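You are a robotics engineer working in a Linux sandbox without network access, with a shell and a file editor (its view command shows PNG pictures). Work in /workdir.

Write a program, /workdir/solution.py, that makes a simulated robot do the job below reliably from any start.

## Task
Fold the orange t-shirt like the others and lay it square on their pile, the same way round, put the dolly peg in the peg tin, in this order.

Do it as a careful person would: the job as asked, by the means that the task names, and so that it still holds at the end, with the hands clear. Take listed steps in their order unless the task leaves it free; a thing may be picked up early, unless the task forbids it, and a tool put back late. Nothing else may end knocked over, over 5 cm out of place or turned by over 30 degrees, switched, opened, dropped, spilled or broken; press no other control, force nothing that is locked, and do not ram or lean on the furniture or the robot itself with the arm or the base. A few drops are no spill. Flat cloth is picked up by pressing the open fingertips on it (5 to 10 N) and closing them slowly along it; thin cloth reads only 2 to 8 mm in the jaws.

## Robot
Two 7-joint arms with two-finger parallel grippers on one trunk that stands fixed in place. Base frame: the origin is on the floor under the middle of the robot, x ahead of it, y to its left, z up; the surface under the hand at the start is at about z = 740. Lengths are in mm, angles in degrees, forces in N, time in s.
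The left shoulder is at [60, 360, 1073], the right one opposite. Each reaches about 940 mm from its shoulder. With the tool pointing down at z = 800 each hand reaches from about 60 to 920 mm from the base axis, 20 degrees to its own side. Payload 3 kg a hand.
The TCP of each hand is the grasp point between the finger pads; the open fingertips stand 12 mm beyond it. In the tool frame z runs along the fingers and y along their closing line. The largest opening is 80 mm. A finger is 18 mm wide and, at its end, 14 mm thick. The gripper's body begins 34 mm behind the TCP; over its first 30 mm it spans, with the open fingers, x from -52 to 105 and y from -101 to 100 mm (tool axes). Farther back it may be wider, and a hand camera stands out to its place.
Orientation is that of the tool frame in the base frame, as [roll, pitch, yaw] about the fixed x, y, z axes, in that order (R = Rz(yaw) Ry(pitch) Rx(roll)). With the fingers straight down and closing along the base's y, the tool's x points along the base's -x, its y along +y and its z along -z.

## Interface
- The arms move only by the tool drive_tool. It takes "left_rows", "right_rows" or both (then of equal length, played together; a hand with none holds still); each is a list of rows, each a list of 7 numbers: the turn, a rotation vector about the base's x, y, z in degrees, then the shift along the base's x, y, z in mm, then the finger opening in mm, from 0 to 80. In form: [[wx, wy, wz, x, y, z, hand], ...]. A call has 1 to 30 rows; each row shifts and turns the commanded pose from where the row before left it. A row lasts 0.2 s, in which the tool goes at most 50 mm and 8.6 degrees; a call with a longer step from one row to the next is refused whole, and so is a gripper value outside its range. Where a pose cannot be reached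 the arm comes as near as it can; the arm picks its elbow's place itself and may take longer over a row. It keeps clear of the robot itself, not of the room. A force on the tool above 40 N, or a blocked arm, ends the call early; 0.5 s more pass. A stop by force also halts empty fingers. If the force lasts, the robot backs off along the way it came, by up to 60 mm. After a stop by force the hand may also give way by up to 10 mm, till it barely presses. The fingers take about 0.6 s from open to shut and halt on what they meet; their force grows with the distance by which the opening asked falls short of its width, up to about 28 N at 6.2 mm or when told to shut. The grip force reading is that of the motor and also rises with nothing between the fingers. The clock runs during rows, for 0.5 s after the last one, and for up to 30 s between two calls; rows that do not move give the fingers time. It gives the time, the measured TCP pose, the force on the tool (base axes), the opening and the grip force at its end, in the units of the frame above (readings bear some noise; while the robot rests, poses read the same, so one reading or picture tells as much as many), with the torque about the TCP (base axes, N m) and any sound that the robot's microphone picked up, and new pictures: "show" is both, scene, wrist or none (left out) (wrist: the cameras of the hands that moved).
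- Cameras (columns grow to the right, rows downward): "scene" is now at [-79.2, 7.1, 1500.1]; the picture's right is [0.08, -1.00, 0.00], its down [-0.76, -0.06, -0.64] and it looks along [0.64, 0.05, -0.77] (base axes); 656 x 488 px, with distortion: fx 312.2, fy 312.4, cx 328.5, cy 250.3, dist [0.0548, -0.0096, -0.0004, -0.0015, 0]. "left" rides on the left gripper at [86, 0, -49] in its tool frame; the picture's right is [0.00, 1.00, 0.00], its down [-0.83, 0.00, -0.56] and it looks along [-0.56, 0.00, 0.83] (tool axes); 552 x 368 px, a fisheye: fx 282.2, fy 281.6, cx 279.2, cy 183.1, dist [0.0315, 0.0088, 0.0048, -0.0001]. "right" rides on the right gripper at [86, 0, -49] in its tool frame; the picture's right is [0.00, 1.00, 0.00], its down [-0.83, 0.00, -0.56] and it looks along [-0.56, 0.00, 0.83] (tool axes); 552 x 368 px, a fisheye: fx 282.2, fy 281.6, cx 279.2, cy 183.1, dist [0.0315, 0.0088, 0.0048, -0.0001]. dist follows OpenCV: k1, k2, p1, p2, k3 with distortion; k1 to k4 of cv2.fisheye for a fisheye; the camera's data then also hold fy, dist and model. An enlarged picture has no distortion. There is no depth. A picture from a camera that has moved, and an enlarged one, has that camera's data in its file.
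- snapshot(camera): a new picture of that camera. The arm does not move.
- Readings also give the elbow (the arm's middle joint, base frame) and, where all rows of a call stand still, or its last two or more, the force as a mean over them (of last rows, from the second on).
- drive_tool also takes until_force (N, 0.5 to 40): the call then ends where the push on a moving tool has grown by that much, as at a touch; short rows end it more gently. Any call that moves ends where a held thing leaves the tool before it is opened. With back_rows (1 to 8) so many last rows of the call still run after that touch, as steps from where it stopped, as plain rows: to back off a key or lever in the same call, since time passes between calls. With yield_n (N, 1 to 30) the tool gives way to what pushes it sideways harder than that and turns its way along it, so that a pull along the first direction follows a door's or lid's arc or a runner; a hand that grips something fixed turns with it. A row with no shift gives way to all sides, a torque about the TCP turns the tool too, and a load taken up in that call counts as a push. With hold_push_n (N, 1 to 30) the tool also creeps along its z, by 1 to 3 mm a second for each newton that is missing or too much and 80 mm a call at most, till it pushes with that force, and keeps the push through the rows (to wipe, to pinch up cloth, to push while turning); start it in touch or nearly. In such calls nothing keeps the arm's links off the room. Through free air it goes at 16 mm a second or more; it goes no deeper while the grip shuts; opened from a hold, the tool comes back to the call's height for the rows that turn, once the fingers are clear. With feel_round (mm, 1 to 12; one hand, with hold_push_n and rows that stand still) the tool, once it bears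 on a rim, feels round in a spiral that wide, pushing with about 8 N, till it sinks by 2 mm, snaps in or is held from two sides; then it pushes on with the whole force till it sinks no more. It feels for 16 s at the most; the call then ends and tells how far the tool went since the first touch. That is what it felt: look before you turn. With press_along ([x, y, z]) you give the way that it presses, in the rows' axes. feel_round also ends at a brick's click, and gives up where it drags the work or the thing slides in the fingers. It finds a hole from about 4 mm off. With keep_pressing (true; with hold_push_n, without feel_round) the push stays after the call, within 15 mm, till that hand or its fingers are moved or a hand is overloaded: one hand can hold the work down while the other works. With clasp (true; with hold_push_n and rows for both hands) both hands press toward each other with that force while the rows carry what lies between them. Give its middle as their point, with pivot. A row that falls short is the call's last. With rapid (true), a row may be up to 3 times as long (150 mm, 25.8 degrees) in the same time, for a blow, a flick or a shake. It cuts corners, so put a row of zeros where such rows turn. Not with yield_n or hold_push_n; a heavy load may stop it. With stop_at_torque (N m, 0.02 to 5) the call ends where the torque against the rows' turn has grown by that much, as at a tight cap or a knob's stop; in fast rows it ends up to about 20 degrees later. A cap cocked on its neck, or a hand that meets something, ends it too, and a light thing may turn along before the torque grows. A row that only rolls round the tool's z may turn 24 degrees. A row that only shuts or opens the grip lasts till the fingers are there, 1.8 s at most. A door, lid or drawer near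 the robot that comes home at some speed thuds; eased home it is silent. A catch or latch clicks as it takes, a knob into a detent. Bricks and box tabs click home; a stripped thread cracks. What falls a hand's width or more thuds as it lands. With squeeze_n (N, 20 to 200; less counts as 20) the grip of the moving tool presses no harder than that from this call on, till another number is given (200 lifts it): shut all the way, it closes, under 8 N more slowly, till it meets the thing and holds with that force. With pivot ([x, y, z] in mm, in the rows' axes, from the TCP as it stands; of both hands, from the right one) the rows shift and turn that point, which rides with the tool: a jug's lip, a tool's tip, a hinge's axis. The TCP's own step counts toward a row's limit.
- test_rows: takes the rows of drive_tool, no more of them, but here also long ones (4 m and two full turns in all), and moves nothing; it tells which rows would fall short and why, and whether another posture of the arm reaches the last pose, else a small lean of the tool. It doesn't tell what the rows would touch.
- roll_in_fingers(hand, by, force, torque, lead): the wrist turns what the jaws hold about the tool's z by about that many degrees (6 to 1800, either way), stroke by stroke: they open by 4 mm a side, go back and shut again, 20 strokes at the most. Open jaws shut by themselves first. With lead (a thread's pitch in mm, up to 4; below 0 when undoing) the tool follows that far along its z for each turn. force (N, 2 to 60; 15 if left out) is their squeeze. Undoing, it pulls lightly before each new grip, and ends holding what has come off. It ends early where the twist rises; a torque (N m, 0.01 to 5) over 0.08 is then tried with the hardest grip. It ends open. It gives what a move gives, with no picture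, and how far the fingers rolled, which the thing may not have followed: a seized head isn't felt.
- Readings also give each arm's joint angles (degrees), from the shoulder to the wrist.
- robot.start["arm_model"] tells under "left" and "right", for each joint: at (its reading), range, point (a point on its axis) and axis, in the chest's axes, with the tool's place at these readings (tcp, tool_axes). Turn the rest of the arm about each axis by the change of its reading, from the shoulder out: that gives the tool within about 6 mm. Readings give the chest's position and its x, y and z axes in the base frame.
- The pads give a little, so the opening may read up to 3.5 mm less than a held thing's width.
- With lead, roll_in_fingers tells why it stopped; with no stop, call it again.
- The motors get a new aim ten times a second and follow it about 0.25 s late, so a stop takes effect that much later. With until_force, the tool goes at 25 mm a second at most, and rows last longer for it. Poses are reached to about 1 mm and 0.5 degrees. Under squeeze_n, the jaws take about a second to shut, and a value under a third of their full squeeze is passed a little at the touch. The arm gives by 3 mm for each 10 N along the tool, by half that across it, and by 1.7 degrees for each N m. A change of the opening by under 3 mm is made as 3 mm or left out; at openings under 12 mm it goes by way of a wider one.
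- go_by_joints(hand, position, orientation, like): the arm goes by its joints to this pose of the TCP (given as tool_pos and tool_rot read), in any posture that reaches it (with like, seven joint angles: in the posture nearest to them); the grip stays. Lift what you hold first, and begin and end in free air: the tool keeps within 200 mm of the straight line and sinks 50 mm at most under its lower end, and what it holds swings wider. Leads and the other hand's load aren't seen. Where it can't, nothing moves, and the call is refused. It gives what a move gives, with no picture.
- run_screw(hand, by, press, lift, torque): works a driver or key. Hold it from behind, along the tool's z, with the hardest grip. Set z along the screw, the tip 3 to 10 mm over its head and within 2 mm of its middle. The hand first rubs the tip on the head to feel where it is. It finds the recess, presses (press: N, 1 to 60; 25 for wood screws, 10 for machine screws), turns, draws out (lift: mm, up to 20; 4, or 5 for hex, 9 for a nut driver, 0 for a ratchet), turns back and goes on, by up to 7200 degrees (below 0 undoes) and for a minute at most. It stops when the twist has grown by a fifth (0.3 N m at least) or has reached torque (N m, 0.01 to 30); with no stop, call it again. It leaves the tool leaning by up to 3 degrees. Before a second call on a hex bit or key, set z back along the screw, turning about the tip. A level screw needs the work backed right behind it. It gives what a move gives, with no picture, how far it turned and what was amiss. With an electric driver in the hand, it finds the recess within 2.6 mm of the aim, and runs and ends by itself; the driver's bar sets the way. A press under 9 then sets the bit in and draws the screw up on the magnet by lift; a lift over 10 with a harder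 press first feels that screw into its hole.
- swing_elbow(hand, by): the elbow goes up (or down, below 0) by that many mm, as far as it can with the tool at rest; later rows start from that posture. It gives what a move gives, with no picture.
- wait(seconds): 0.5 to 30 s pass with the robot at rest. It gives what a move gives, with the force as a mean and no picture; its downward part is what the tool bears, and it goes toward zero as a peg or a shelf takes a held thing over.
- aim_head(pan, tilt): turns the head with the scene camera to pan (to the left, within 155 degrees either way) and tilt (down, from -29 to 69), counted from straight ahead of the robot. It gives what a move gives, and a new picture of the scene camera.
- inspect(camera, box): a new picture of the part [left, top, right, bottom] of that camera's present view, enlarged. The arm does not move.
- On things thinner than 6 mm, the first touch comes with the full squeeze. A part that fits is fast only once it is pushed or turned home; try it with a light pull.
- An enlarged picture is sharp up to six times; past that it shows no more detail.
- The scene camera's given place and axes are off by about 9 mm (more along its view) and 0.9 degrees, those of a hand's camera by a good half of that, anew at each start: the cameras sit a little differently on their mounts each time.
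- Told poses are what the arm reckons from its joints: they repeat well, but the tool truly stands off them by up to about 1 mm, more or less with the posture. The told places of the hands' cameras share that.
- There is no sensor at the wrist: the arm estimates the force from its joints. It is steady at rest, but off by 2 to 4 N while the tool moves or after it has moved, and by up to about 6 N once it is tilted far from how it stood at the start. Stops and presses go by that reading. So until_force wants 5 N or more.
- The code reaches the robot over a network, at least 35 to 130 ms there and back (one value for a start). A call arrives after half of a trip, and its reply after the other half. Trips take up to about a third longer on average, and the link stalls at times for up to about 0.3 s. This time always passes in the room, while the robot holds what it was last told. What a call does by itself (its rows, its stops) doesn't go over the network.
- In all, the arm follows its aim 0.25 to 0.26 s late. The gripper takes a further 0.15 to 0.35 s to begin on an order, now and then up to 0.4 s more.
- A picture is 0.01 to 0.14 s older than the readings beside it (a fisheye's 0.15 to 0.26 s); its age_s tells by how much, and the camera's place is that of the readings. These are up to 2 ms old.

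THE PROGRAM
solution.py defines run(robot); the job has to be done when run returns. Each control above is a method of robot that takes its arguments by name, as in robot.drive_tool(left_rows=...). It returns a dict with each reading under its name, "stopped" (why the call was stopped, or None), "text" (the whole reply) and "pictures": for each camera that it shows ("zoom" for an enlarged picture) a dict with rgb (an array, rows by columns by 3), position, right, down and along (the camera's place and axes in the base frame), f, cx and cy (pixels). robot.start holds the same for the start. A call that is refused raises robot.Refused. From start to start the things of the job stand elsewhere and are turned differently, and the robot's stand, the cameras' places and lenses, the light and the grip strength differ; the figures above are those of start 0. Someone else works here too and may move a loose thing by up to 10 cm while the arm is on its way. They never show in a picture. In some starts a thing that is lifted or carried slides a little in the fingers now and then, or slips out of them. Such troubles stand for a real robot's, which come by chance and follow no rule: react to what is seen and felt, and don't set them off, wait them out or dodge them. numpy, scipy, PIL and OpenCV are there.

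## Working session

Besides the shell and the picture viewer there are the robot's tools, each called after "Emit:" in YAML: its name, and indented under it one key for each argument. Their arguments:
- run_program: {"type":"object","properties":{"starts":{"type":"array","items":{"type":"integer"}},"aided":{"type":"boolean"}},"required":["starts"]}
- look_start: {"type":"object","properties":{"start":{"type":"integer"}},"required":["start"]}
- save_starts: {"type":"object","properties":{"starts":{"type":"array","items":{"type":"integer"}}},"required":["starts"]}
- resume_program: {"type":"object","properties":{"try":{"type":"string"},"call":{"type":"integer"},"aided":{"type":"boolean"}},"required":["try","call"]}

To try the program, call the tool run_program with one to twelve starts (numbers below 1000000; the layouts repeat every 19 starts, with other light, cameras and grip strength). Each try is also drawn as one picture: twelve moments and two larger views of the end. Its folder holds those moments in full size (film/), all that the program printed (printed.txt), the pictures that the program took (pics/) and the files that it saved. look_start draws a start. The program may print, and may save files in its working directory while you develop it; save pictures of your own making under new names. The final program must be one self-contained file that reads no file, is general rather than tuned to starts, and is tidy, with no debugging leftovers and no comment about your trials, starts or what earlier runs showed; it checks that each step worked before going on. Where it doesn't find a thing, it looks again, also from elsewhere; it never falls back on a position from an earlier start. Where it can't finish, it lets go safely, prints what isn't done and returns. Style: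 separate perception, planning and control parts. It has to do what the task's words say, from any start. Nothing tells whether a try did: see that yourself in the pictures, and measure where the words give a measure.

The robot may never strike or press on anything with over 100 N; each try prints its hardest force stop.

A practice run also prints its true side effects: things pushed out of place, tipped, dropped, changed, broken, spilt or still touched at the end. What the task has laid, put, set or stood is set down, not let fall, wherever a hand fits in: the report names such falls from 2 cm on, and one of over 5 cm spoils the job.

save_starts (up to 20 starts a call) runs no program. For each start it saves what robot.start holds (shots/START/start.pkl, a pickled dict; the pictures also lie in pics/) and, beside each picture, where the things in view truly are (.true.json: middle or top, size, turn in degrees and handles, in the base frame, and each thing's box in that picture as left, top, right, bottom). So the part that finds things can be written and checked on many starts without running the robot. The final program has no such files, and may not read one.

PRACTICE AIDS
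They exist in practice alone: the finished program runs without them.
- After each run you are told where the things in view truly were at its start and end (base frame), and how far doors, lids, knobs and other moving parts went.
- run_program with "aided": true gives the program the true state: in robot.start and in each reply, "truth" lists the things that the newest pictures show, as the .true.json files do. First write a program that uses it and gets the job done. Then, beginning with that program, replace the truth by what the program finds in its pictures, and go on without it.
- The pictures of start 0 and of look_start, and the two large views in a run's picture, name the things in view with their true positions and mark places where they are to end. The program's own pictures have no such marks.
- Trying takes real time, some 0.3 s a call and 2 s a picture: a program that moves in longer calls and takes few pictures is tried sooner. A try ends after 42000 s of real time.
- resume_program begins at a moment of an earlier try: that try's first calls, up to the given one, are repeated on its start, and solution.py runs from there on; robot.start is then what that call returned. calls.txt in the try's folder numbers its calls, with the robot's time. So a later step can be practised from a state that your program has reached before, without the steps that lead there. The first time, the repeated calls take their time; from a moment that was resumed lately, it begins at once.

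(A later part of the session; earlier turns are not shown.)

Emit:
run_program:
  starts: [315,316,317,318,319,320,321,322,323,324]

```text
start 315: the program ran to its end; ended at 445 s after 207 calls; force stops 0; side effects: none; picture: runs/051_start315/film.png
truly, at the start (base frame, mm): orange t-shirt middle [556.0, 470.0, 770.0], its own corners (two of the hem, then the upper outer ends) [[532.0, 493.0, 746.0], [516.0, 472.0, 746.0], [545.0, 380.0, 745.0], [486.0, 565.0, 745.0]], the middle of its top edge [582.0, 510.0, 745.0], 25% lying open; dolly peg middle [762.0, 455.0, 748.0], turned -142.0 degrees; peg tin top [744.0, -221.0, 744.0], turned -90.0 degrees; shallow laundry basket middle [540.0, 461.0, 765.0], turned -104.0 degrees; yellow two-by-two brick middle [366.0, 669.0, 752.0], turned 94.0 degrees; blue two-by-two brick middle [483.0, 701.0, 752.0], turned 87.0 degrees; blue two-by-four brick middle [364.0, 746.0, 752.0], turned -91.0 degrees; folded green t-shirt middle [448.0, -298.0, 771.0], turned -85.0 degrees; peg tin middle [744.0, -221.0, 755.0], turned -90.0 degrees; folded red t-shirt middle [460.0, -291.0, 750.0], turned -88.0 degrees; clear blue two-by-two brick middle [486.0, 764.0, 752.0], turned -94.0 degrees
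truly, at the end (base frame, mm): orange t-shirt middle [427.0, -304.0, 794.0], its own corners (two of the hem, then the upper outer ends) [[504.0, -287.0, 790.0], [506.0, -315.0, 791.0], [393.0, -277.0, 790.0], [431.0, -337.0, 795.0]], the middle of its top edge [551.0, -306.0, 783.0], 27% lying open; dolly peg middle [743.0, -221.0, 752.0], turned -91.0 degrees; peg tin top [744.0, -221.0, 744.0], turned -90.0 degrees; yellow two-by-two brick middle [366.0, 669.0, 752.0], turned 94.0 degrees; blue two-by-four brick middle [364.0, 746.0, 752.0], turned -91.0 degrees; blue two-by-two brick middle [483.0, 701.0, 752.0], turned 87.0 degrees; yellow two-by-two brick middle [364.0, 820.0, 752.0], turned 86.0 degrees; clear blue two-by-two brick middle [486.0, 764.0, 752.0], turned -94.0 degrees; yellow two-by-two brick middle [426.0, 821.0, 752.0], turned -92.0 degrees; shallow laundry basket middle [540.0, 461.0, 765.0], turned -104.0 degrees; black two-by-two brick middle [482.0, 823.0, 752.0], turned 94.0 degrees; folded green t-shirt middle [448.0, -298.0, 771.0], turned -85.0 degrees; red two-by-four brick middle [546.0, 804.0, 752.0], turned 91.0 degrees

start 316: the program ran to its end; ended at 1396 s after 605 calls; force stops 0; side effects: none; picture: runs/051_start316/film.png
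truly, at the start (base frame, mm): orange t-shirt middle [469.0, 449.0, 770.0], its own corners (two of the hem, then the upper outer ends) [[437.0, 456.0, 746.0], [434.0, 430.0, 746.0], [508.0, 367.0, 745.0], [359.0, 492.0, 745.0]], the middle of its top edge [470.0, 497.0, 745.0], 25% lying open; dolly peg middle [714.0, 369.0, 748.0], turned -75.0 degrees; peg tin top [672.0, -351.0, 744.0], turned -73.0 degrees; shallow laundry basket middle [460.0, 433.0, 765.0], turned -72.0 degrees; yellow two-by-two brick middle [316.0, 619.0, 752.0], turned 94.0 degrees; blue two-by-two brick middle [433.0, 651.0, 752.0], turned 87.0 degrees
truly, at the end (base frame, mm): orange t-shirt middle [385.0, -367.0, 794.0], its own corners (two of the hem, then the upper outer ends) [[465.0, -349.0, 791.0], [460.0, -384.0, 791.0], [387.0, -301.0, 790.0], [392.0, -437.0, 795.0]], the middle of its top edge [504.0, -377.0, 783.0], 26% lying open; dolly peg middle [673.0, -349.0, 752.0], turned -72.0 degrees; peg tin top [672.0, -351.0, 744.0], turned -73.0 degrees; yellow two-by-two brick middle [316.0, 619.0, 752.0], turned 94.0 degrees; blue two-by-four brick middle [314.0, 696.0, 752.0], turned -91.0 degrees; blue two-by-two brick middle [433.0, 651.0, 752.0], turned 87.0 degrees; yellow two-by-two brick middle [314.0, 770.0, 752.0], turned 86.0 degrees; clear blue two-by-two brick middle [436.0, 714.0, 752.0], turned -94.0 degrees; yellow two-by-two brick middle [376.0, 771.0, 752.0], turned -92.0 degrees; black two-by-two brick middle [432.0, 773.0, 752.0], turned 94.0 degrees; shallow laundry basket middle [460.0, 433.0, 765.0], turned -72.0 degrees; folded green t-shirt middle [405.0, -365.0, 771.0], turned -89.0 degrees; red two-by-four brick middle [496.0, 754.0, 752.0],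 turned 91.0 degrees; folded red t-shirt middle [415.0, -361.0, 750.0], turned -91.0 degrees
Setback: the shirt is not folded neatly: it is not smooth
Setback: what was held has slipped out of the fingers
Setback: the shirt is not folded neatly: it is not smooth

start 317: the program ran to its end; ended at 1032 s after 458 calls; force stops 0; side effects: none; picture: runs/051_start317/film.png
truly, at the start (base frame, mm): orange t-shirt middle [420.0, 314.0, 770.0], its own corners (two of the hem, then the upper outer ends) [[391.0, 328.0, 746.0], [382.0, 303.0, 746.0], [440.0, 226.0, 745.0], [322.0, 381.0, 745.0]], the middle of its top edge [432.0, 361.0, 745.0], 25% lying open; dolly peg middle [609.0, 197.0, 748.0], turned 19.0 degrees; peg tin top [681.0, -467.0, 744.0], turned -74.0 degrees; shallow laundry basket middle [409.0, 300.0, 765.0], turned -85.0 degrees; leaflet middle [936.0, -225.0, 873.0], turned 90.0 degrees; blue two-by-two brick middle [433.0, 551.0, 752.0], turned 87.0 degrees; yellow two-by-two brick middle [316.0, 519.0, 752.0], turned 94.0 degrees; peg tin middle [681.0, -467.0, 755.0], turned -74.0 degrees
truly, at the end (base frame, mm): orange t-shirt middle [378.0, -452.0, 797.0], its own corners (two of the hem, then the upper outer ends) [[455.0, -427.0, 791.0], [465.0, -490.0, 786.0], [356.0, -410.0, 798.0], [374.0, -429.0, 804.0]], the middle of its top edge [490.0, -455.0, 783.0], 24% lying open; dolly peg middle [679.0, -466.0, 752.0], turned -74.0 degrees; peg tin top [681.0, -467.0, 744.0], turned -74.0 degrees; blue two-by-four brick middle [314.0, 596.0, 752.0], turned -91.0 degrees; yellow two-by-two brick middle [314.0, 670.0, 752.0], turned 86.0 degrees; yellow two-by-two brick middle [316.0, 519.0, 752.0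], turned 94.0 degrees; yellow two-by-two brick middle [376.0, 671.0, 752.0], turned -92.0 degrees; clear blue two-by-two brick middle [436.0, 614.0, 752.0], turned -94.0 degrees; blue two-by-two brick middle [433.0, 551.0, 752.0], turned 87.0 degrees; folded green t-shirt middle [400.0, -451.0, 771.0], turned -89.0 degrees; black two-by-two brick middle [432.0, 673.0, 752.0], turned 94.0 degrees; folded red t-shirt middle [410.0, -447.0, 750.0], turned -92.0 degrees; red two-by-four brick middle [496.0, 654.0, 752.0], turned 91.0 degrees; grey base plate middle [401.0, 827.0, 745.0], turned 90.0 degrees; shallow laundry basket middle [409.0, 300.0, 765.0], turned -85.0 degrees
Setback: the shirt is not folded neatly: it is not square
Setback: the shirt is not folded neatly: it is not smooth

start 318: the program ran to its end; ended at 421 s after 204 calls; force stops 0; side effects: none; picture: runs/051_start318/film.png
truly, at the start (base frame, mm): orange t-shirt middle [512.0, 417.0, 770.0], its own corners (two of the hem, then the upper outer ends) [[483.0, 431.0, 746.0], [474.0, 407.0, 746.0], [530.0, 328.0, 745.0], [417.0, 486.0, 745.0]], the middle of its top edge [525.0, 464.0, 745.0], 25% lying open; dolly peg middle [734.0, 360.0, 748.0], turned -137.0 degrees; peg tin top [705.0, -448.0, 744.0], turned -105.0 degrees; shallow laundry basket middle [500.0, 403.0, 765.0], turned -86.0 degrees; yellow two-by-two brick middle [366.0, 570.0, 752.0], turned 94.0 degrees; blue two-by-two brick middle [483.0, 601.0, 752.0], turned 87.0 degrees; blue two-by-four brick middle [364.0, 646.0, 752.0], turned -91.0 degrees; clear blue two-by-two brick middle [486.0, 664.0, 752.0], turned -94.0 degrees; folded green t-shirt middle [443.0, -421.0, 771.0],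 turned -87.0 degrees; yellow two-by-two brick middle [426.0, 721.0, 752.0], turned -92.0 degrees; red two-by-four brick middle [545.0, 704.0, 752.0], turned 91.0 degrees
truly, at the end (base frame, mm): orange t-shirt middle [422.0, -424.0, 795.0], its own corners (two of the hem, then the upper outer ends) [[494.0, -402.0, 792.0], [501.0, -426.0, 792.0], [418.0, -423.0, 786.0], [412.0, -426.0, 804.0]], the middle of its top edge [547.0, -418.0, 783.0], 28% lying open; dolly peg middle [705.0, -450.0, 752.0], turned -106.0 degrees; peg tin top [705.0, -448.0, 744.0], turned -105.0 degrees; yellow two-by-two brick middle [366.0, 570.0, 752.0], turned 94.0 degrees; blue two-by-four brick middle [364.0, 646.0, 752.0], turned -91.0 degrees; yellow two-by-two brick middle [364.0, 721.0, 752.0], turned 86.0 degrees; yellow two-by-two brick middle [426.0, 721.0, 752.0], turned -92.0 degrees; blue two-by-two brick middle [483.0, 601.0, 752.0], turned 87.0 degrees; clear blue two-by-two brick middle [486.0, 664.0, 752.0], turned -94.0 degrees; folded green t-shirt middle [443.0, -421.0, 771.0], turned -87.0 degrees; black two-by-two brick middle [482.0, 723.0, 752.0], turned 94.0 degrees; folded red t-shirt middle [454.0, -415.0, 750.0], turned -90.0 degrees; red two-by-four brick middle [545.0, 704.0, 752.0], turned 91.0 degrees; shallow laundry basket middle [500.0, 403.0, 765.0], turned -86.0 degrees; grey base plate middle [451.0, 877.0, 745.0], turned 90.0 degrees

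start 319: the program ran to its end; ended at 1016 s after 466 calls; force stops 0; side effects: none; picture: runs/051_start319/film.png
truly, at the start (base frame, mm): orange t-shirt middle [542.0, 176.0, 770.0], its own corners (two of the hem, then the upper outer ends) [[513.0, 192.0, 746.0], [503.0, 169.0, 746.0], [554.0, 87.0, 745.0], [450.0, 251.0, 745.0]], the middle of its top edge [558.0, 222.0, 745.0], 25% lying open; dolly peg middle [736.0, 168.0, 748.0], turned 68.0 degrees; peg tin top [693.0, -548.0, 744.0], turned -60.0 degrees; shallow laundry basket middle [529.0, 164.0, 765.0], turned -89.0 degrees; blue two-by-two brick middle [483.0, 401.0, 752.0], turned 87.0 degrees; clear blue two-by-two brick middle [486.0, 464.0, 752.0], turned -94.0 degrees; red two-by-four brick middle [546.0, 504.0, 752.0], turned 91.0 degrees; yellow two-by-two brick middle [366.0, 369.0, 752.0], turned 94.0 degrees; black two-by-two brick middle [482.0, 523.0, 752.0], turned 94.0 degrees; blue two-by-four brick middle [364.0, 446.0, 752.0], turned -91.0 degrees; yellow two-by-two brick middle [426.0, 521.0, 752.0], turned -92.0 degrees
truly, at the end (base frame, mm): orange t-shirt middle [423.0, -626.0, 795.0], its own corners (two of the hem, then the upper outer ends) [[486.0, -626.0, 792.0], [487.0, -647.0, 790.0], [458.0, -576.0, 801.0], [419.0, -583.0, 799.0]], the middle of its top edge [541.0, -621.0, 783.0], 26% lying open; dolly peg middle [664.0, 111.0, 748.0], turned 95.0 degrees; peg tin top [693.0, -548.0, 744.0], turned -60.0 degrees; folded green t-shirt middle [439.0, -624.0, 771.0], turned -89.0 degrees; yellow two-by-two brick middle [364.0, 520.0, 752.0], turned 86.0 degrees; folded red t-shirt middle [449.0, -620.0, 750.0], turned -91.0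 degrees; yellow two-by-two brick middle [426.0, 521.0, 752.0], turned -92.0 degrees; blue two-by-four brick middle [364.0, 446.0, 752.0], turned -91.0 degrees; grey base plate middle [451.0, 677.0, 745.0], turned 90.0 degrees; black two-by-two brick middle [482.0, 523.0, 752.0], turned 94.0 degrees; clear blue two-by-two brick middle [486.0, 464.0, 752.0], turned -94.0 degrees; yellow two-by-two brick middle [366.0, 369.0, 752.0], turned 94.0 degrees; red two-by-four brick middle [546.0, 504.0, 752.0], turned 91.0 degrees; blue two-by-two brick middle [483.0, 401.0, 752.0], turned 87.0 degrees
Setback: the shirt does not lie square on the pile
Setback: what was held has slipped out of the fingers
Setback: no hand gets at both the peg and its tin
Setback: the dolly peg is not in sight
Setback: the dolly peg is not in sight
Setback: the dolly peg is not in sight
Setback: the dolly peg is not in sight
Not done: the dolly peg is not in its tin

start 320: the program ran to its end; ended at 456 s after 215 calls; force stops 0; side effects: none; picture: runs/051_start320/film.png
truly, at the start (base frame, mm): orange t-shirt middle [451.0, 109.0, 770.0], its own corners (two of the hem, then the upper outer ends) [[434.0, 137.0, 746.0], [413.0, 121.0, 746.0], [419.0, 25.0, 745.0], [406.0, 219.0, 745.0]], the middle of its top edge [487.0, 142.0, 745.0], 25% lying open; dolly peg middle [722.0, 54.0, 748.0], turned -114.0 degrees; peg tin top [652.0, -534.0, 744.0], turned -114.0 degrees; shallow laundry basket middle [434.0, 104.0, 765.0], turned -118.0 degrees; blue two-by-two brick middle [433.0, 351.0, 752.0], turned 87.0 degrees; clear blue two-by-two brick middle [436.0, 414.0, 752.0], turned -94.0 degrees; red two-by-four brick middle [496.0, 454.0, 752.0],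 turned 91.0 degrees; yellow two-by-two brick middle [316.0, 319.0, 752.0], turned 94.0 degrees; black two-by-two brick middle [432.0, 473.0, 752.0], turned 94.0 degrees; leaflet middle [724.0, 565.0, 873.0], turned -90.0 degrees; blue two-by-four brick middle [314.0, 396.0, 752.0], turned -91.0 degrees; yellow two-by-two brick middle [376.0, 471.0, 752.0], turned -92.0 degrees
truly, at the end (base frame, mm): orange t-shirt middle [375.0, -668.0, 796.0], its own corners (two of the hem, then the upper outer ends) [[452.0, -644.0, 788.0], [459.0, -660.0, 795.0], [396.0, -690.0, 792.0], [376.0, -676.0, 803.0]], the middle of its top edge [483.0, -652.0, 783.0], 25% lying open; dolly peg middle [659.0, -542.0, 752.0], turned -118.0 degrees; peg tin top [657.0, -541.0, 744.0], turned -117.0 degrees; folded green t-shirt middle [388.0, -663.0, 771.0], turned -90.0 degrees; folded red t-shirt middle [398.0, -659.0, 750.0], turned -92.0 degrees; grey base plate middle [401.0, 627.0, 745.0], turned 90.0 degrees; yellow two-by-two brick middle [314.0, 470.0, 752.0], turned 86.0 degrees; yellow two-by-two brick middle [376.0, 471.0, 752.0], turned -92.0 degrees; black two-by-two brick middle [432.0, 473.0, 752.0], turned 94.0 degrees; blue two-by-four brick middle [314.0, 396.0, 752.0], turned -91.0 degrees; clear blue two-by-two brick middle [436.0, 414.0, 752.0], turned -94.0 degrees; red two-by-four brick middle [496.0, 454.0, 752.0], turned 91.0 degrees; yellow two-by-two brick middle [316.0, 319.0, 752.0], turned 94.0 degrees; blue two-by-two brick middle [433.0, 351.0, 752.0], turned 87.0 degrees

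start 321: the program ran to its end; ended at 1757 s after 781 calls; force stops 1, the hardest at 52 N; side effects: none; picture: runs/051_start321/film.png
truly, at the start (base frame, mm): orange t-shirt middle [417.0, 445.0, 770.0], its own corners (two of the hem, then the upper outer ends) [[390.0, 463.0, 746.0], [378.0, 440.0, 746.0], [422.0, 355.0, 745.0], [331.0, 526.0, 745.0]], the middle of its top edge [436.0, 489.0, 745.0], 25% lying open; dolly peg middle [681.0, 451.0, 748.0], turned -121.0 degrees; peg tin top [669.0, -223.0, 744.0], turned -60.0 degrees; shallow laundry basket middle [403.0, 433.0, 765.0], turned -94.0 degrees; yellow two-by-two brick middle [316.0, 669.0, 752.0], turned 94.0 degrees; blue two-by-two brick middle [433.0, 701.0, 752.0], turned 87.0 degrees; blue two-by-four brick middle [314.0, 746.0, 752.0], turned -91.0 degrees; clear blue two-by-two brick middle [436.0, 764.0, 752.0], turned -94.0 degrees; folded green t-shirt middle [393.0, -282.0, 771.0], turned -86.0 degrees; peg tin middle [669.0, -223.0, 755.0], turned -60.0 degrees; folded red t-shirt middle [405.0, -275.0, 750.0], turned -89.0 degrees; red two-by-four brick middle [496.0, 804.0, 752.0], turned 91.0 degrees; yellow two-by-two brick middle [376.0, 821.0, 752.0], turned -92.0 degrees; black two-by-two brick middle [432.0, 823.0, 752.0], turned 94.0 degrees; yellow two-by-two brick middle [314.0, 820.0, 752.0], turned 86.0 degrees
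truly, at the end (base frame, mm): orange t-shirt middle [375.0, -301.0, 794.0], its own corners (two of the hem, then the upper outer ends) [[458.0, -278.0, 787.0], [462.0, -307.0, 791.0], [332.0, -346.0, 790.0], [328.0, -205.0, 781.0]], the middle of its top edge [493.0, -304.0, 784.0], 27% lying open; dolly peg middle [669.0, -223.0, 752.0], turned -60.0 degrees; peg tin top [669.0, -223.0, 744.0], turned -60.0 degrees; yellow two-by-two brick middle [316.0, 669.0, 752.0], turned 94.0 degrees; blue two-by-four brick middle [314.0, 746.0, 752.0], turned -91.0 degrees; blue two-by-two brick middle [433.0, 701.0, 752.0], turned 87.0 degrees; shallow laundry basket middle [403.0, 433.0, 765.0], turned -94.0 degrees; clear blue two-by-two brick middle [436.0, 764.0, 752.0], turned -94.0 degrees; yellow two-by-two brick middle [314.0, 820.0, 752.0], turned 86.0 degrees; yellow two-by-two brick middle [376.0, 821.0, 752.0], turned -92.0 degrees; black two-by-two brick middle [432.0, 823.0, 752.0], turned 94.0 degrees; red two-by-four brick middle [496.0, 804.0, 752.0], turned 91.0 degrees; folded green t-shirt middle [397.0, -296.0, 771.0], turned -80.0 degrees
Setback: the shirt is not folded neatly: its size is wrong
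Setback: stopped in row 8 (left hand): the force on the tool passed its limit at 52 N (the readings are from after the stop); the commanded pose is now the measured one
Setback: the shirt is not folded neatly: something sticks out

start 322: the program ran to its end; ended at 724 s after 332 calls; force stops 0; side effects: none; picture: runs/051_start322/film.png
truly, at the start (base frame, mm): orange t-shirt middle [523.0, 339.0, 770.0], its own corners (two of the hem, then the upper outer ends) [[494.0, 353.0, 746.0], [485.0, 329.0, 746.0], [540.0, 250.0, 745.0], [428.0, 409.0, 745.0]], the middle of its top edge [537.0, 385.0, 745.0], 25% lying open; dolly peg middle [700.0, 282.0, 748.0], turned -138.0 degrees; peg tin top [784.0, -487.0, 744.0], turned -111.0 degrees; shallow laundry basket middle [511.0, 325.0, 765.0], turned -87.0 degrees; yellow two-by-two brick middle [416.0, 519.0, 752.0], turned 94.0 degrees; blue two-by-two brick middle [533.0, 551.0, 752.0], turned 87.0 degrees; blue two-by-four brick middle [414.0, 596.0, 752.0], turned -91.0 degrees; clear blue two-by-two brick middle [536.0, 614.0, 752.0], turned -94.0 degrees; folded green t-shirt middle [503.0, -450.0, 771.0], turned -90.0 degrees; folded red t-shirt middle [513.0, -447.0, 750.0], turned -93.0 degrees; yellow two-by-two brick middle [476.0, 671.0, 752.0], turned -92.0 degrees; red two-by-four brick middle [596.0, 654.0, 752.0], turned 91.0 degrees; black two-by-two brick middle [532.0, 673.0, 752.0], turned 94.0 degrees; yellow two-by-two brick middle [414.0, 670.0, 752.0], turned 86.0 degrees
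truly, at the end (base frame, mm): orange t-shirt middle [481.0, -450.0, 795.0], its own corners (two of the hem, then the upper outer ends) [[561.0, -433.0, 792.0], [563.0, -458.0, 796.0], [466.0, -423.0, 790.0], [492.0, -448.0, 793.0]], the middle of its top edge [597.0, -426.0, 783.0], 26% lying open; dolly peg middle [783.0, -485.0, 752.0], turned -110.0 degrees; peg tin top [784.0, -487.0, 744.0], turned -111.0 degrees; blue two-by-four brick middle [414.0, 596.0, 752.0], turned -91.0 degrees; yellow two-by-two brick middle [414.0, 670.0, 752.0], turned 86.0 degrees; yellow two-by-two brick middle [416.0, 519.0, 752.0], turned 94.0 degrees; yellow two-by-two brick middle [476.0, 671.0, 752.0], turned -92.0 degrees; folded green t-shirt middle [503.0, -450.0, 771.0], turned -90.0 degrees; clear blue two-by-two brick middle [536.0, 614.0, 752.0], turned -94.0 degrees; blue two-by-two brick middle [533.0, 551.0, 752.0], turned 87.0 degrees; black two-by-two brick middle [532.0, 673.0, 752.0], turned 94.0 degrees; folded red t-shirt middle [513.0, -447.0, 750.0], turned -93.0 degrees; red two-by-four brick middle [596.0, 654.0, 752.0], turned 91.0 degrees; grey base plate middle [501.0, 827.0, 745.0], turned 90.0 degrees
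Setback: the shirt is not folded neatly: it is not smooth

start 323: the program ran to its end; ended at 462 s after 220 calls; force stops 0; side effects: none; picture: runs/051_start323/film.png
truly, at the start (base frame, mm): orange t-shirt middle [475.0, 360.0, 770.0], its own corners (two of the hem, then the upper outer ends) [[449.0, 379.0, 746.0], [436.0, 357.0, 746.0], [477.0, 269.0, 745.0], [394.0, 445.0, 745.0]], the middle of its top edge [497.0, 403.0, 745.0], 25% lying open; dolly peg middle [739.0, 318.0, 748.0], turned -33.0 degrees; peg tin top [719.0, -389.0, 744.0], turned -93.0 degrees; shallow laundry basket middle [461.0, 349.0, 765.0], turned -97.0 degrees; blue two-by-two brick middle [483.0, 601.0, 752.0], turned 87.0 degrees; yellow two-by-two brick middle [366.0, 569.0, 752.0], turned 94.0 degrees; clear blue two-by-two brick middle [486.0, 664.0, 752.0], turned -94.0 degrees; folded green t-shirt middle [442.0, -390.0, 771.0], turned -88.0 degrees; folded red t-shirt middle [452.0, -385.0, 750.0], turned -90.0 degrees; red two-by-four brick middle [546.0, 704.0, 752.0], turned 91.0 degrees
truly, at the end (base frame, mm): orange t-shirt middle [423.0, -393.0, 795.0], its own corners (two of the hem, then the upper outer ends) [[502.0, -381.0, 789.0], [497.0, -419.0, 790.0], [411.0, -345.0, 795.0], [418.0, -402.0, 790.0]], the middle of its top edge [534.0, -408.0, 783.0], 26% lying open; dolly peg middle [719.0, -387.0, 752.0], turned -93.0 degrees; peg tin top [719.0, -389.0, 744.0], turned -93.0 degrees; yellow two-by-two brick middle [366.0, 569.0, 752.0], turned 94.0 degrees; blue two-by-four brick middle [364.0, 646.0, 752.0], turned -91.0 degrees; yellow two-by-two brick middle [364.0, 720.0, 752.0], turned 86.0 degrees; yellow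 two-by-two brick middle [426.0, 721.0, 752.0], turned -92.0 degrees; blue two-by-two brick middle [483.0, 601.0, 752.0], turned 87.0 degrees; clear blue two-by-two brick middle [486.0, 664.0, 752.0], turned -94.0 degrees; black two-by-two brick middle [482.0, 723.0, 752.0], turned 94.0 degrees; folded green t-shirt middle [442.0, -390.0, 771.0], turned -88.0 degrees; folded red t-shirt middle [452.0, -385.0, 750.0], turned -90.0 degrees; red two-by-four brick middle [546.0, 704.0, 752.0], turned 91.0 degrees; shallow laundry basket middle [461.0, 349.0, 765.0], turned -97.0 degrees; grey base plate middle [451.0, 877.0, 745.0], turned 90.0 degrees
Setback: the fingers have missed the peg

start 324: the program ran to its end; ended at 434 s after 210 calls; force stops 0; side effects: none; picture: runs/051_start324/film.png
truly, at the start (base frame, mm): orange t-shirt middle [449.0, 224.0, 770.0], its own corners (two of the hem, then the upper outer ends) [[419.0, 236.0, 746.0], [412.0, 211.0, 746.0], [474.0, 137.0, 745.0], [348.0, 285.0, 745.0]], the middle of its top edge [458.0, 272.0, 745.0], 24% lying open; dolly peg middle [697.0, 243.0, 748.0], turned 25.0 degrees; peg tin top [655.0, -455.0, 744.0], turned -111.0 degrees; blue two-by-two brick middle [433.0, 451.0, 752.0], turned 87.0 degrees; shallow laundry basket middle [438.0, 210.0, 765.0], turned -81.0 degrees; clear blue two-by-two brick middle [436.0, 514.0, 752.0], turned -94.0 degrees; red two-by-four brick middle [495.0, 554.0, 752.0], turned 91.0 degrees; yellow two-by-two brick middle [316.0, 420.0, 752.0], turned 94.0 degrees; black two-by-two brick middle [432.0, 573.0, 752.0], turned 94.0 degrees; blue two-by-four brick middle [314.0, 496.0, 752.0], turned -91.0 degrees; yellow two-by-two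 brick middle [376.0, 571.0, 752.0], turned -92.0 degrees; leaflet middle [723.0, 665.0, 873.0], turned -90.0 degrees; yellow two-by-two brick middle [314.0, 570.0, 752.0], turned 86.0 degrees
truly, at the end (base frame, mm): orange t-shirt middle [373.0, -503.0, 796.0], its own corners (two of the hem, then the upper outer ends) [[441.0, -488.0, 790.0], [438.0, -545.0, 791.0], [370.0, -540.0, 790.0], [344.0, -476.0, 786.0]], the middle of its top edge [494.0, -511.0, 783.0], 27% lying open; dolly peg middle [657.0, -455.0, 752.0], turned 68.0 degrees; peg tin top [655.0, -455.0, 744.0], turned -111.0 degrees; yellow two-by-two brick middle [314.0, 570.0, 752.0], turned 86.0 degrees; folded green t-shirt middle [399.0, -507.0, 771.0], turned -93.0 degrees; yellow two-by-two brick middle [376.0, 571.0, 752.0], turned -92.0 degrees; blue two-by-four brick middle [314.0, 496.0, 752.0], turned -91.0 degrees; black two-by-two brick middle [432.0, 573.0, 752.0], turned 94.0 degrees; folded red t-shirt middle [410.0, -506.0, 750.0], turned -95.0 degrees; clear blue two-by-two brick middle [436.0, 514.0, 752.0], turned -94.0 degrees; grey base plate middle [401.0, 727.0, 745.0], turned 90.0 degrees; yellow two-by-two brick middle [316.0, 420.0, 752.0], turned 94.0 degrees; blue two-by-two brick middle [433.0, 451.0, 752.0], turned 87.0 degrees; red two-by-four brick middle [495.0, 554.0, 752.0], turned 91.0 degrees
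```

```bash
cd /workdir && cat dev/tidy.py dev/final.py && tail -75 runs/051_start319/calls.txt | awk '{printf "%s %s %s; ", $1,$2,$4}'; ls runs/051_start319/pics | tail -60 | tr '\n' ' '
```

```text
# rebuild top views and fold measures from the pictures of a run without hooks -> /workdir/views/RUN_startN/
exec(open('/workdir/dev/mock.py').read())
import json
def pic(f):
    p=json.load(open(f)); p['rgb']=cv2.imread(f[:-4]+'png')[...,::-1]
    axes=Rotation.from_matrix(np.column_stack([p['right'],p['down'],p['along']])@CAMERA_AXES).as_matrix(); up=-axes[:,2]
    pose=make_pose((0,0),0,0,unit(heading(up))*heading((up[2],length(up[:2])))); pose[3]=-heading(tool_axes(pose).T@axes[:,0])
    return p,pose
for d in sorted(glob.glob(f'/workdir/runs/{sys.argv[1]}_*'))[int(sys.argv[2])::2]:
    o='/workdir/views/'+os.path.basename(d); os.makedirs(o,exist_ok=True); out=open(o+'/log.txt','w')
    M={};Tn={};sights=[]
    for h in HANDS:
        shots=[pic(f) for f in sorted(glob.glob(f'{d}/pics/0??_{h}.json'))[1:6]]; M[h]=find_mount(shots)
        vs=[View(p,q,M[h]) for p,q in shots]; Tn[h]=find_table_tint(vs); sights+=[(vars(v),Tn[h]) for v in vs]
    pickle.dump(sights,open(o+'/survey.pkl','wb'))
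    calls=[l.split() for l in open(d+'/calls.txt') if 'inspect' in l]; pile=None
    for n,f in enumerate(sorted(glob.glob(d+'/pics/*_zoom.json'),key=lambda f:int(os.path.basename(f).split('_')[0])),1):
        p,q=pic(f); H=p['position'][2]-TABLE; H=min((520,440,420,400,380,150),key=lambda x:abs(x-H))
        h='left' if H==420 or H<=400 and p['position'][1]>100 else 'right'; v=View(p,q,M[h])
        r=v.axes@np.r_[(np.array(v.rgb.shape[1::-1])/2-v.centre)/v.focal,1]; point=(v.origin+r*(TABLE-v.origin[2])/r[2])[:2]
        z,rad={520:(TABLE+6,310),440:(TABLE+14,200),420:(TABLE+8,280),400:(TABLE+50,200),380:(TABLE+15,190),150:(TIN_RIM,130)}[H]
        if H==440 and (pile is None or length(point-pile.frame.origin)<60): z=PILE_TOP+14 if pile else PILE_TOP-4; point=pile.frame.origin if pile else point
        s=Sight(v,Tn[h],Grid(point-1.2*rad,point+1.2*rad,1.),z); im=s.rgb.copy(); t=''
        if H==440:
            if pile is None: pile=sl=Slab(find_blob(s.green,s.grid,(25e3,7e4),'p')).collar_first(); t='PILE %s %.1f %s'%(R(pile.frame.origin),pile.frame.angle,R(pile.size))
            elif z>PILE_TOP and s.green.sum()>2e4: t='pile'; sl=None
            else:
                c=Cloth(s); sl=Slab(c.outline,pile.frame.angle+10)
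                t='%s %s full %.3f bulge %.0f neckline %s creased %.3f off %s %.1f edge %.0f'%('ONPILE' if z>PILE_TOP else 'FOLD',R(sl.size),sl.fullness,sl.bulge(),R(sl.frame.from_table(find_neckline(c,sl))),creased_share(c,sl),R(pile.frame.from_table(sl.frame.origin)),wrap(sl.frame.angle-pile.frame.angle),edge_offset(sl,pile))
            if sl: cv2.polylines(im,[np.round(s.grid.cells(sl.frame.corners(sl.size))).astype(np.int32)],True,(255,255,255),1)
        P('LOOK',n,'call',calls[n-1][0],'t',calls[n-1][1],'H',H,t,file=out,flush=True)
        cv2.imwrite(o+'/o%02d.jpg'%n,im.transpose(1,0,2)[::-1,::-1,::-1])
        pickle.dump(dict(view=vars(v),tint=Tn[h],point=point,radius=rad,z=z,truth=None),open(o+'/o%02d.pkl'%n,'wb'))
# measures the last view on the pile against the true place of the pile's top shirt (229 x 189)
exec(open('/workdir/dev/mock.py').read())
run=sys.argv[1]; TRUE=eval(sys.argv[2])
for s,(x,y,a,nx,ny) in TRUE.items():
    d=f'../views/{run}_start{s}'; L=[l for l in open(f'/workdir/runs/{d}/log.txt') if 'ONPILE' in l][-1]; n=int(L.split()[1])
    c=Cloth(sight_of(d,n)); F=Frame(np.array([x,y],float),a+90); o=F.from_table(c.outline); sl=Slab(c.outline,F.angle)
    P(s,n,'size off',R(sl.size-(229,189)),'edges off',R(o.min(0)+(114.5,94.5)),R(o.max(0)-(114.5,94.5)),'turn %.0f'%wrap(sl.frame.angle-F.angle),'bulge %.0f'%sl.bulge(),'true neck',R(F.from_table((nx,ny))))
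392 863.6 drive_tool; 393 866.8 go_by_joints; 394 869.8 go_by_joints; 395 871.2 drive_tool; 396 873.6 go_by_joints; 397 875.3 go_by_joints; 398 876.8 drive_tool; 399 878.6 go_by_joints; 400 880.4 go_by_joints; 401 881.9 drive_tool; 402 886.9 go_by_joints; 403 889.5 go_by_joints; 404 890.5 drive_tool; 405 890.7 inspect; 406 891.9 drive_tool; 407 892.1 inspect; 408 895.1 go_by_joints; 409 899.8 go_by_joints; 410 901.2 drive_tool; 411 903.0 go_by_joints; 412 904.9 go_by_joints; 413 906.3 drive_tool; 414 909.4 go_by_joints; 415 912.4 go_by_joints; 416 913.9 drive_tool; 417 915.5 go_by_joints; 418 917.2 go_by_joints; 419 918.6 drive_tool; 420 920.8 go_by_joints; 421 922.5 go_by_joints; 422 924.0 drive_tool; 423 928.8 go_by_joints; 424 931.4 go_by_joints; 425 932.4 drive_tool; 426 932.5 inspect; 427 933.9 drive_tool; 428 934.0 inspect; 429 937.0 go_by_joints; 430 941.7 go_by_joints; 431 943.1 drive_tool; 432 945.0 go_by_joints; 433 946.8 go_by_joints; 434 948.2 drive_tool; 435 951.3 go_by_joints; 436 954.3 go_by_joints; 437 955.8 drive_tool; 438 957.5 go_by_joints; 439 959.1 go_by_joints; 440 960.7 drive_tool; 441 962.4 go_by_joints; 442 964.2 go_by_joints; 443 965.6 drive_tool; 444 970.1 go_by_joints; 445 973.4 go_by_joints; 446 974.6 drive_tool; 447 974.8 inspect; 448 976.0 drive_tool; 449 976.2 inspect; 450 979.1 go_by_joints; 451 983.8 go_by_joints; 452 985.3 drive_tool; 453 987.1 go_by_joints; 454 988.9 go_by_joints; 455 990.4 drive_tool; 456 993.4 go_by_joints; 457 996.5 go_by_joints; 458 997.9 drive_tool; 459 999.6 go_by_joints; 460 1001.2 go_by_joints; 461 1002.7 drive_tool; 462 1004.5 go_by_joints; 463 1006.2 go_by_joints; 464 1007.7 drive_tool; 465 1013.2 go_by_joints; 466 1015.7 go_by_joints; 469_left.json 469_left.png 469_right.json 469_right.png 472_left.json 472_left.png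 472_right.json 472_right.png 475_left.json 475_left.png 475_right.json 475_right.png 479_zoom.json 479_zoom.png 481_zoom.json 481_zoom.png 485_left.json 485_left.png 485_right.json 485_right.png 488_left.json 488_left.png 488_right.json 488_right.png 491_left.json 491_left.png 491_right.json 491_right.png 494_left.json 494_left.png 494_right.json 494_right.png 497_left.json 497_left.png 497_right.json 497_right.png 501_zoom.json 501_zoom.png 503_zoom.json 503_zoom.png 506_left.json 506_left.png 506_right.json 506_right.png 510_left.json 510_left.png 510_right.json 510_right.png 513_left.json 513_left.png 513_right.json 513_right.png 516_left.json 516_left.png 516_right.json 516_right.png 519_left.json 519_left.png 519_right.json 519_right.png 
```

```bash
cd /workdir && (python dev/tidy.py 051 0 & python dev/tidy.py 051 1; wait) 2>&1 | tail -30
```

```text
(no output)
```

View /workdir/runs/051_start319/film.png

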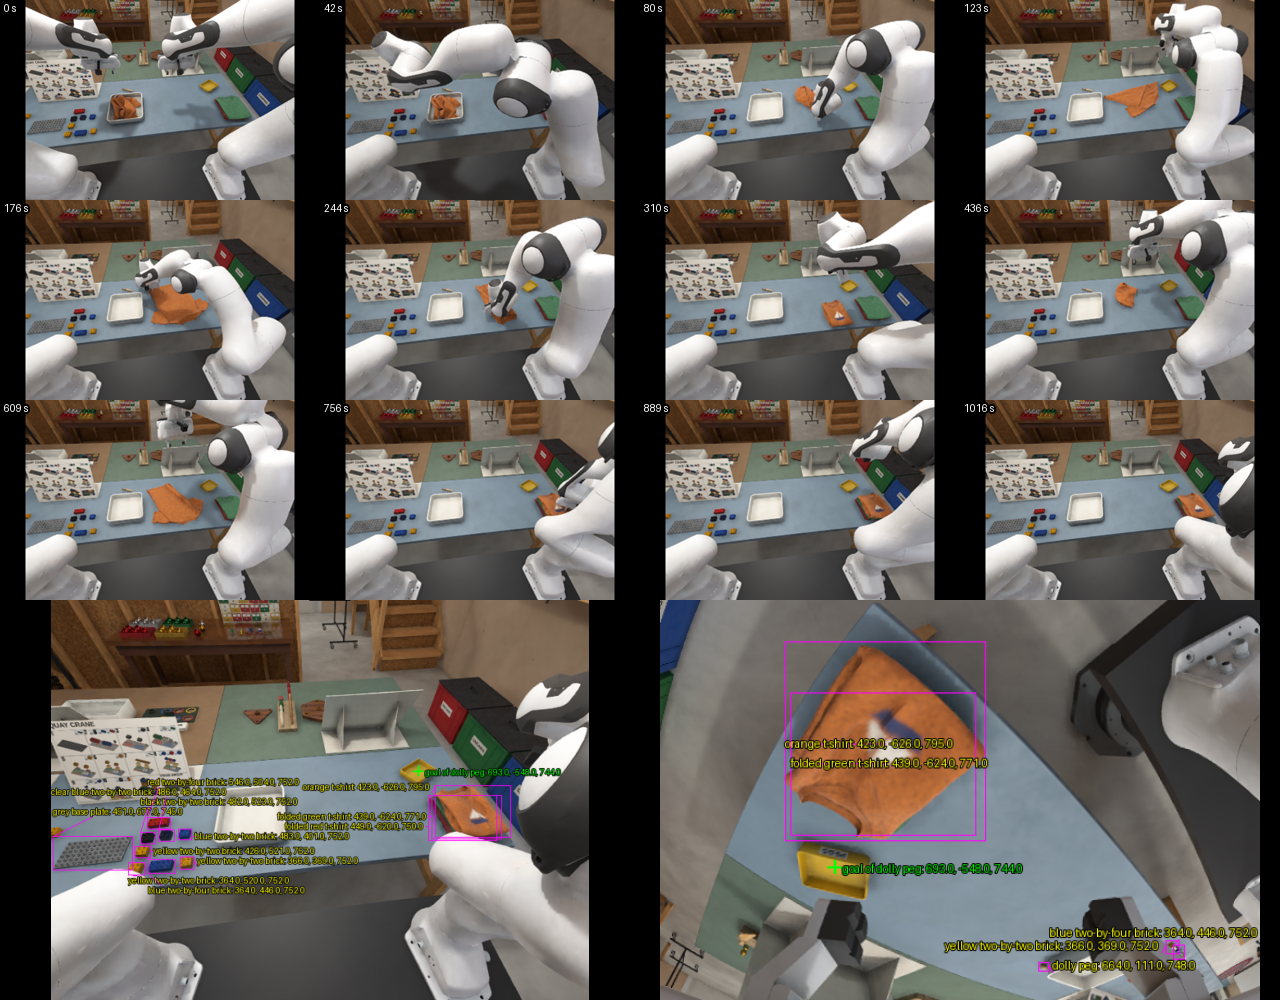

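```bash
cd /workdir && cat views/051_start319/log.txt | cut -c1-150; cat dev/vpick.py | head -5; python dev/vpick.py 260 7 0.0 051:319:2-42
```

```text
LOOK 1 call 19 t 37.9 H 440 PILE [437, -624] 2.2 [217, 179]
LOOK 2 call 22 t 43.2 H 400 
LOOK 3 call 33 t 67.3 H 520 
LOOK 4 call 42 t 93.9 H 420 
LOOK 5 call 56 t 126.0 H 520 
LOOK 6 call 71 t 166.8 H 520 
LOOK 7 call 82 t 188.9 H 520 
LOOK 8 call 93 t 212.6 H 520 
LOOK 9 call 104 t 230.9 H 520 
LOOK 10 call 115 t 256.3 H 520 
LOOK 11 call 129 t 289.2 H 440 FOLD [234, 176] full 0.873 bulge 6 neckline [58, 6] creased 0.003 off [230, 439] 13.3 edge 469
LOOK 12 call 132 t 293.5 H 440 pile
LOOK 13 call 140 t 311.0 H 440 FOLD [234, 175] full 0.869 bulge 6 neckline [56, 4] creased 0.002 off [4, 280] -0.2 edge 282
LOOK 14 call 152 t 332.2 H 440 ONPILE [228, 181] full 0.830 bulge 10 neckline [59, -6] creased 0.000 off [0, -1] 0.2 edge 6
LOOK 15 call 160 t 346.3 H 440 ONPILE [224, 178] full 0.871 bulge 6 neckline [57, -10] creased 0.000 off [-16, -3] -3.5 edge 25
LOOK 16 call 163 t 350.9 H 520 
LOOK 17 call 182 t 390.9 H 400 
LOOK 18 call 195 t 429.8 H 520 
LOOK 19 call 204 t 456.4 H 420 
LOOK 20 call 218 t 487.7 H 520 
LOOK 21 call 227 t 516.0 H 420 
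LOOK 22 call 241 t 549.6 H 520 
LOOK 23 call 256 t 589.2 H 520 
LOOK 24 call 267 t 608.8 H 520 
LOOK 25 call 278 t 629.3 H 520 
LOOK 26 call 289 t 651.1 H 520 
LOOK 27 call 300 t 674.4 H 520 
LOOK 28 call 313 t 709.7 H 440 FOLD [228, 177] full 0.897 bulge 6 neckline [63, 4] creased 0.000 off [221, 452] 18.7 edge 495
LOOK 29 call 316 t 713.9 H 440 pile
LOOK 30 call 324 t 730.6 H 440 FOLD [230, 175] full 0.890 bulge 4 neckline [60, 4] creased 0.000 off [6, 280] 1.2 edge 285
LOOK 31 call 336 t 751.9 H 440 ONPILE [228, 177] full 0.884 bulge 4 neckline [59, 2] creased 0.003 off [2, -3] -0.1 edge 7
LOOK 32 call 344 t 764.3 H 440 ONPILE [231, 177] full 0.893 bulge 3 neckline [60, 0] creased 0.005 off [-1, -4] -0.2 edge 8
LOOK 33 call 347 t 767.8 H 380 
LOOK 34 call 351 t 778.2 H 380 
LOOK 35 call 361 t 798.0 H 380 
LOOK 36 call 365 t 807.3 H 380 
LOOK 37 call 384 t 847.0 H 380 
LOOK 38 call 386 t 848.6 H 380 
LOOK 39 call 405 t 890.7 H 380 
LOOK 40 call 407 t 892.1 H 380 
LOOK 41 call 426 t 932.5 H 380 
LOOK 42 call 428 t 934.0 H 380 
LOOK 43 call 447 t 974.8 H 380 
LOOK 44 call 449 t 976.2 H 380 
import sys,glob,cv2,numpy as np
# pick.py width cols crop run:start:n,n,n ...   (n may be a-b)
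w,cols,crop=int(sys.argv[1]),int(sys.argv[2]),float(sys.argv[3]); ims=[]
for a in sys.argv[4:]:
    run,st,ns=a.split(':')
```

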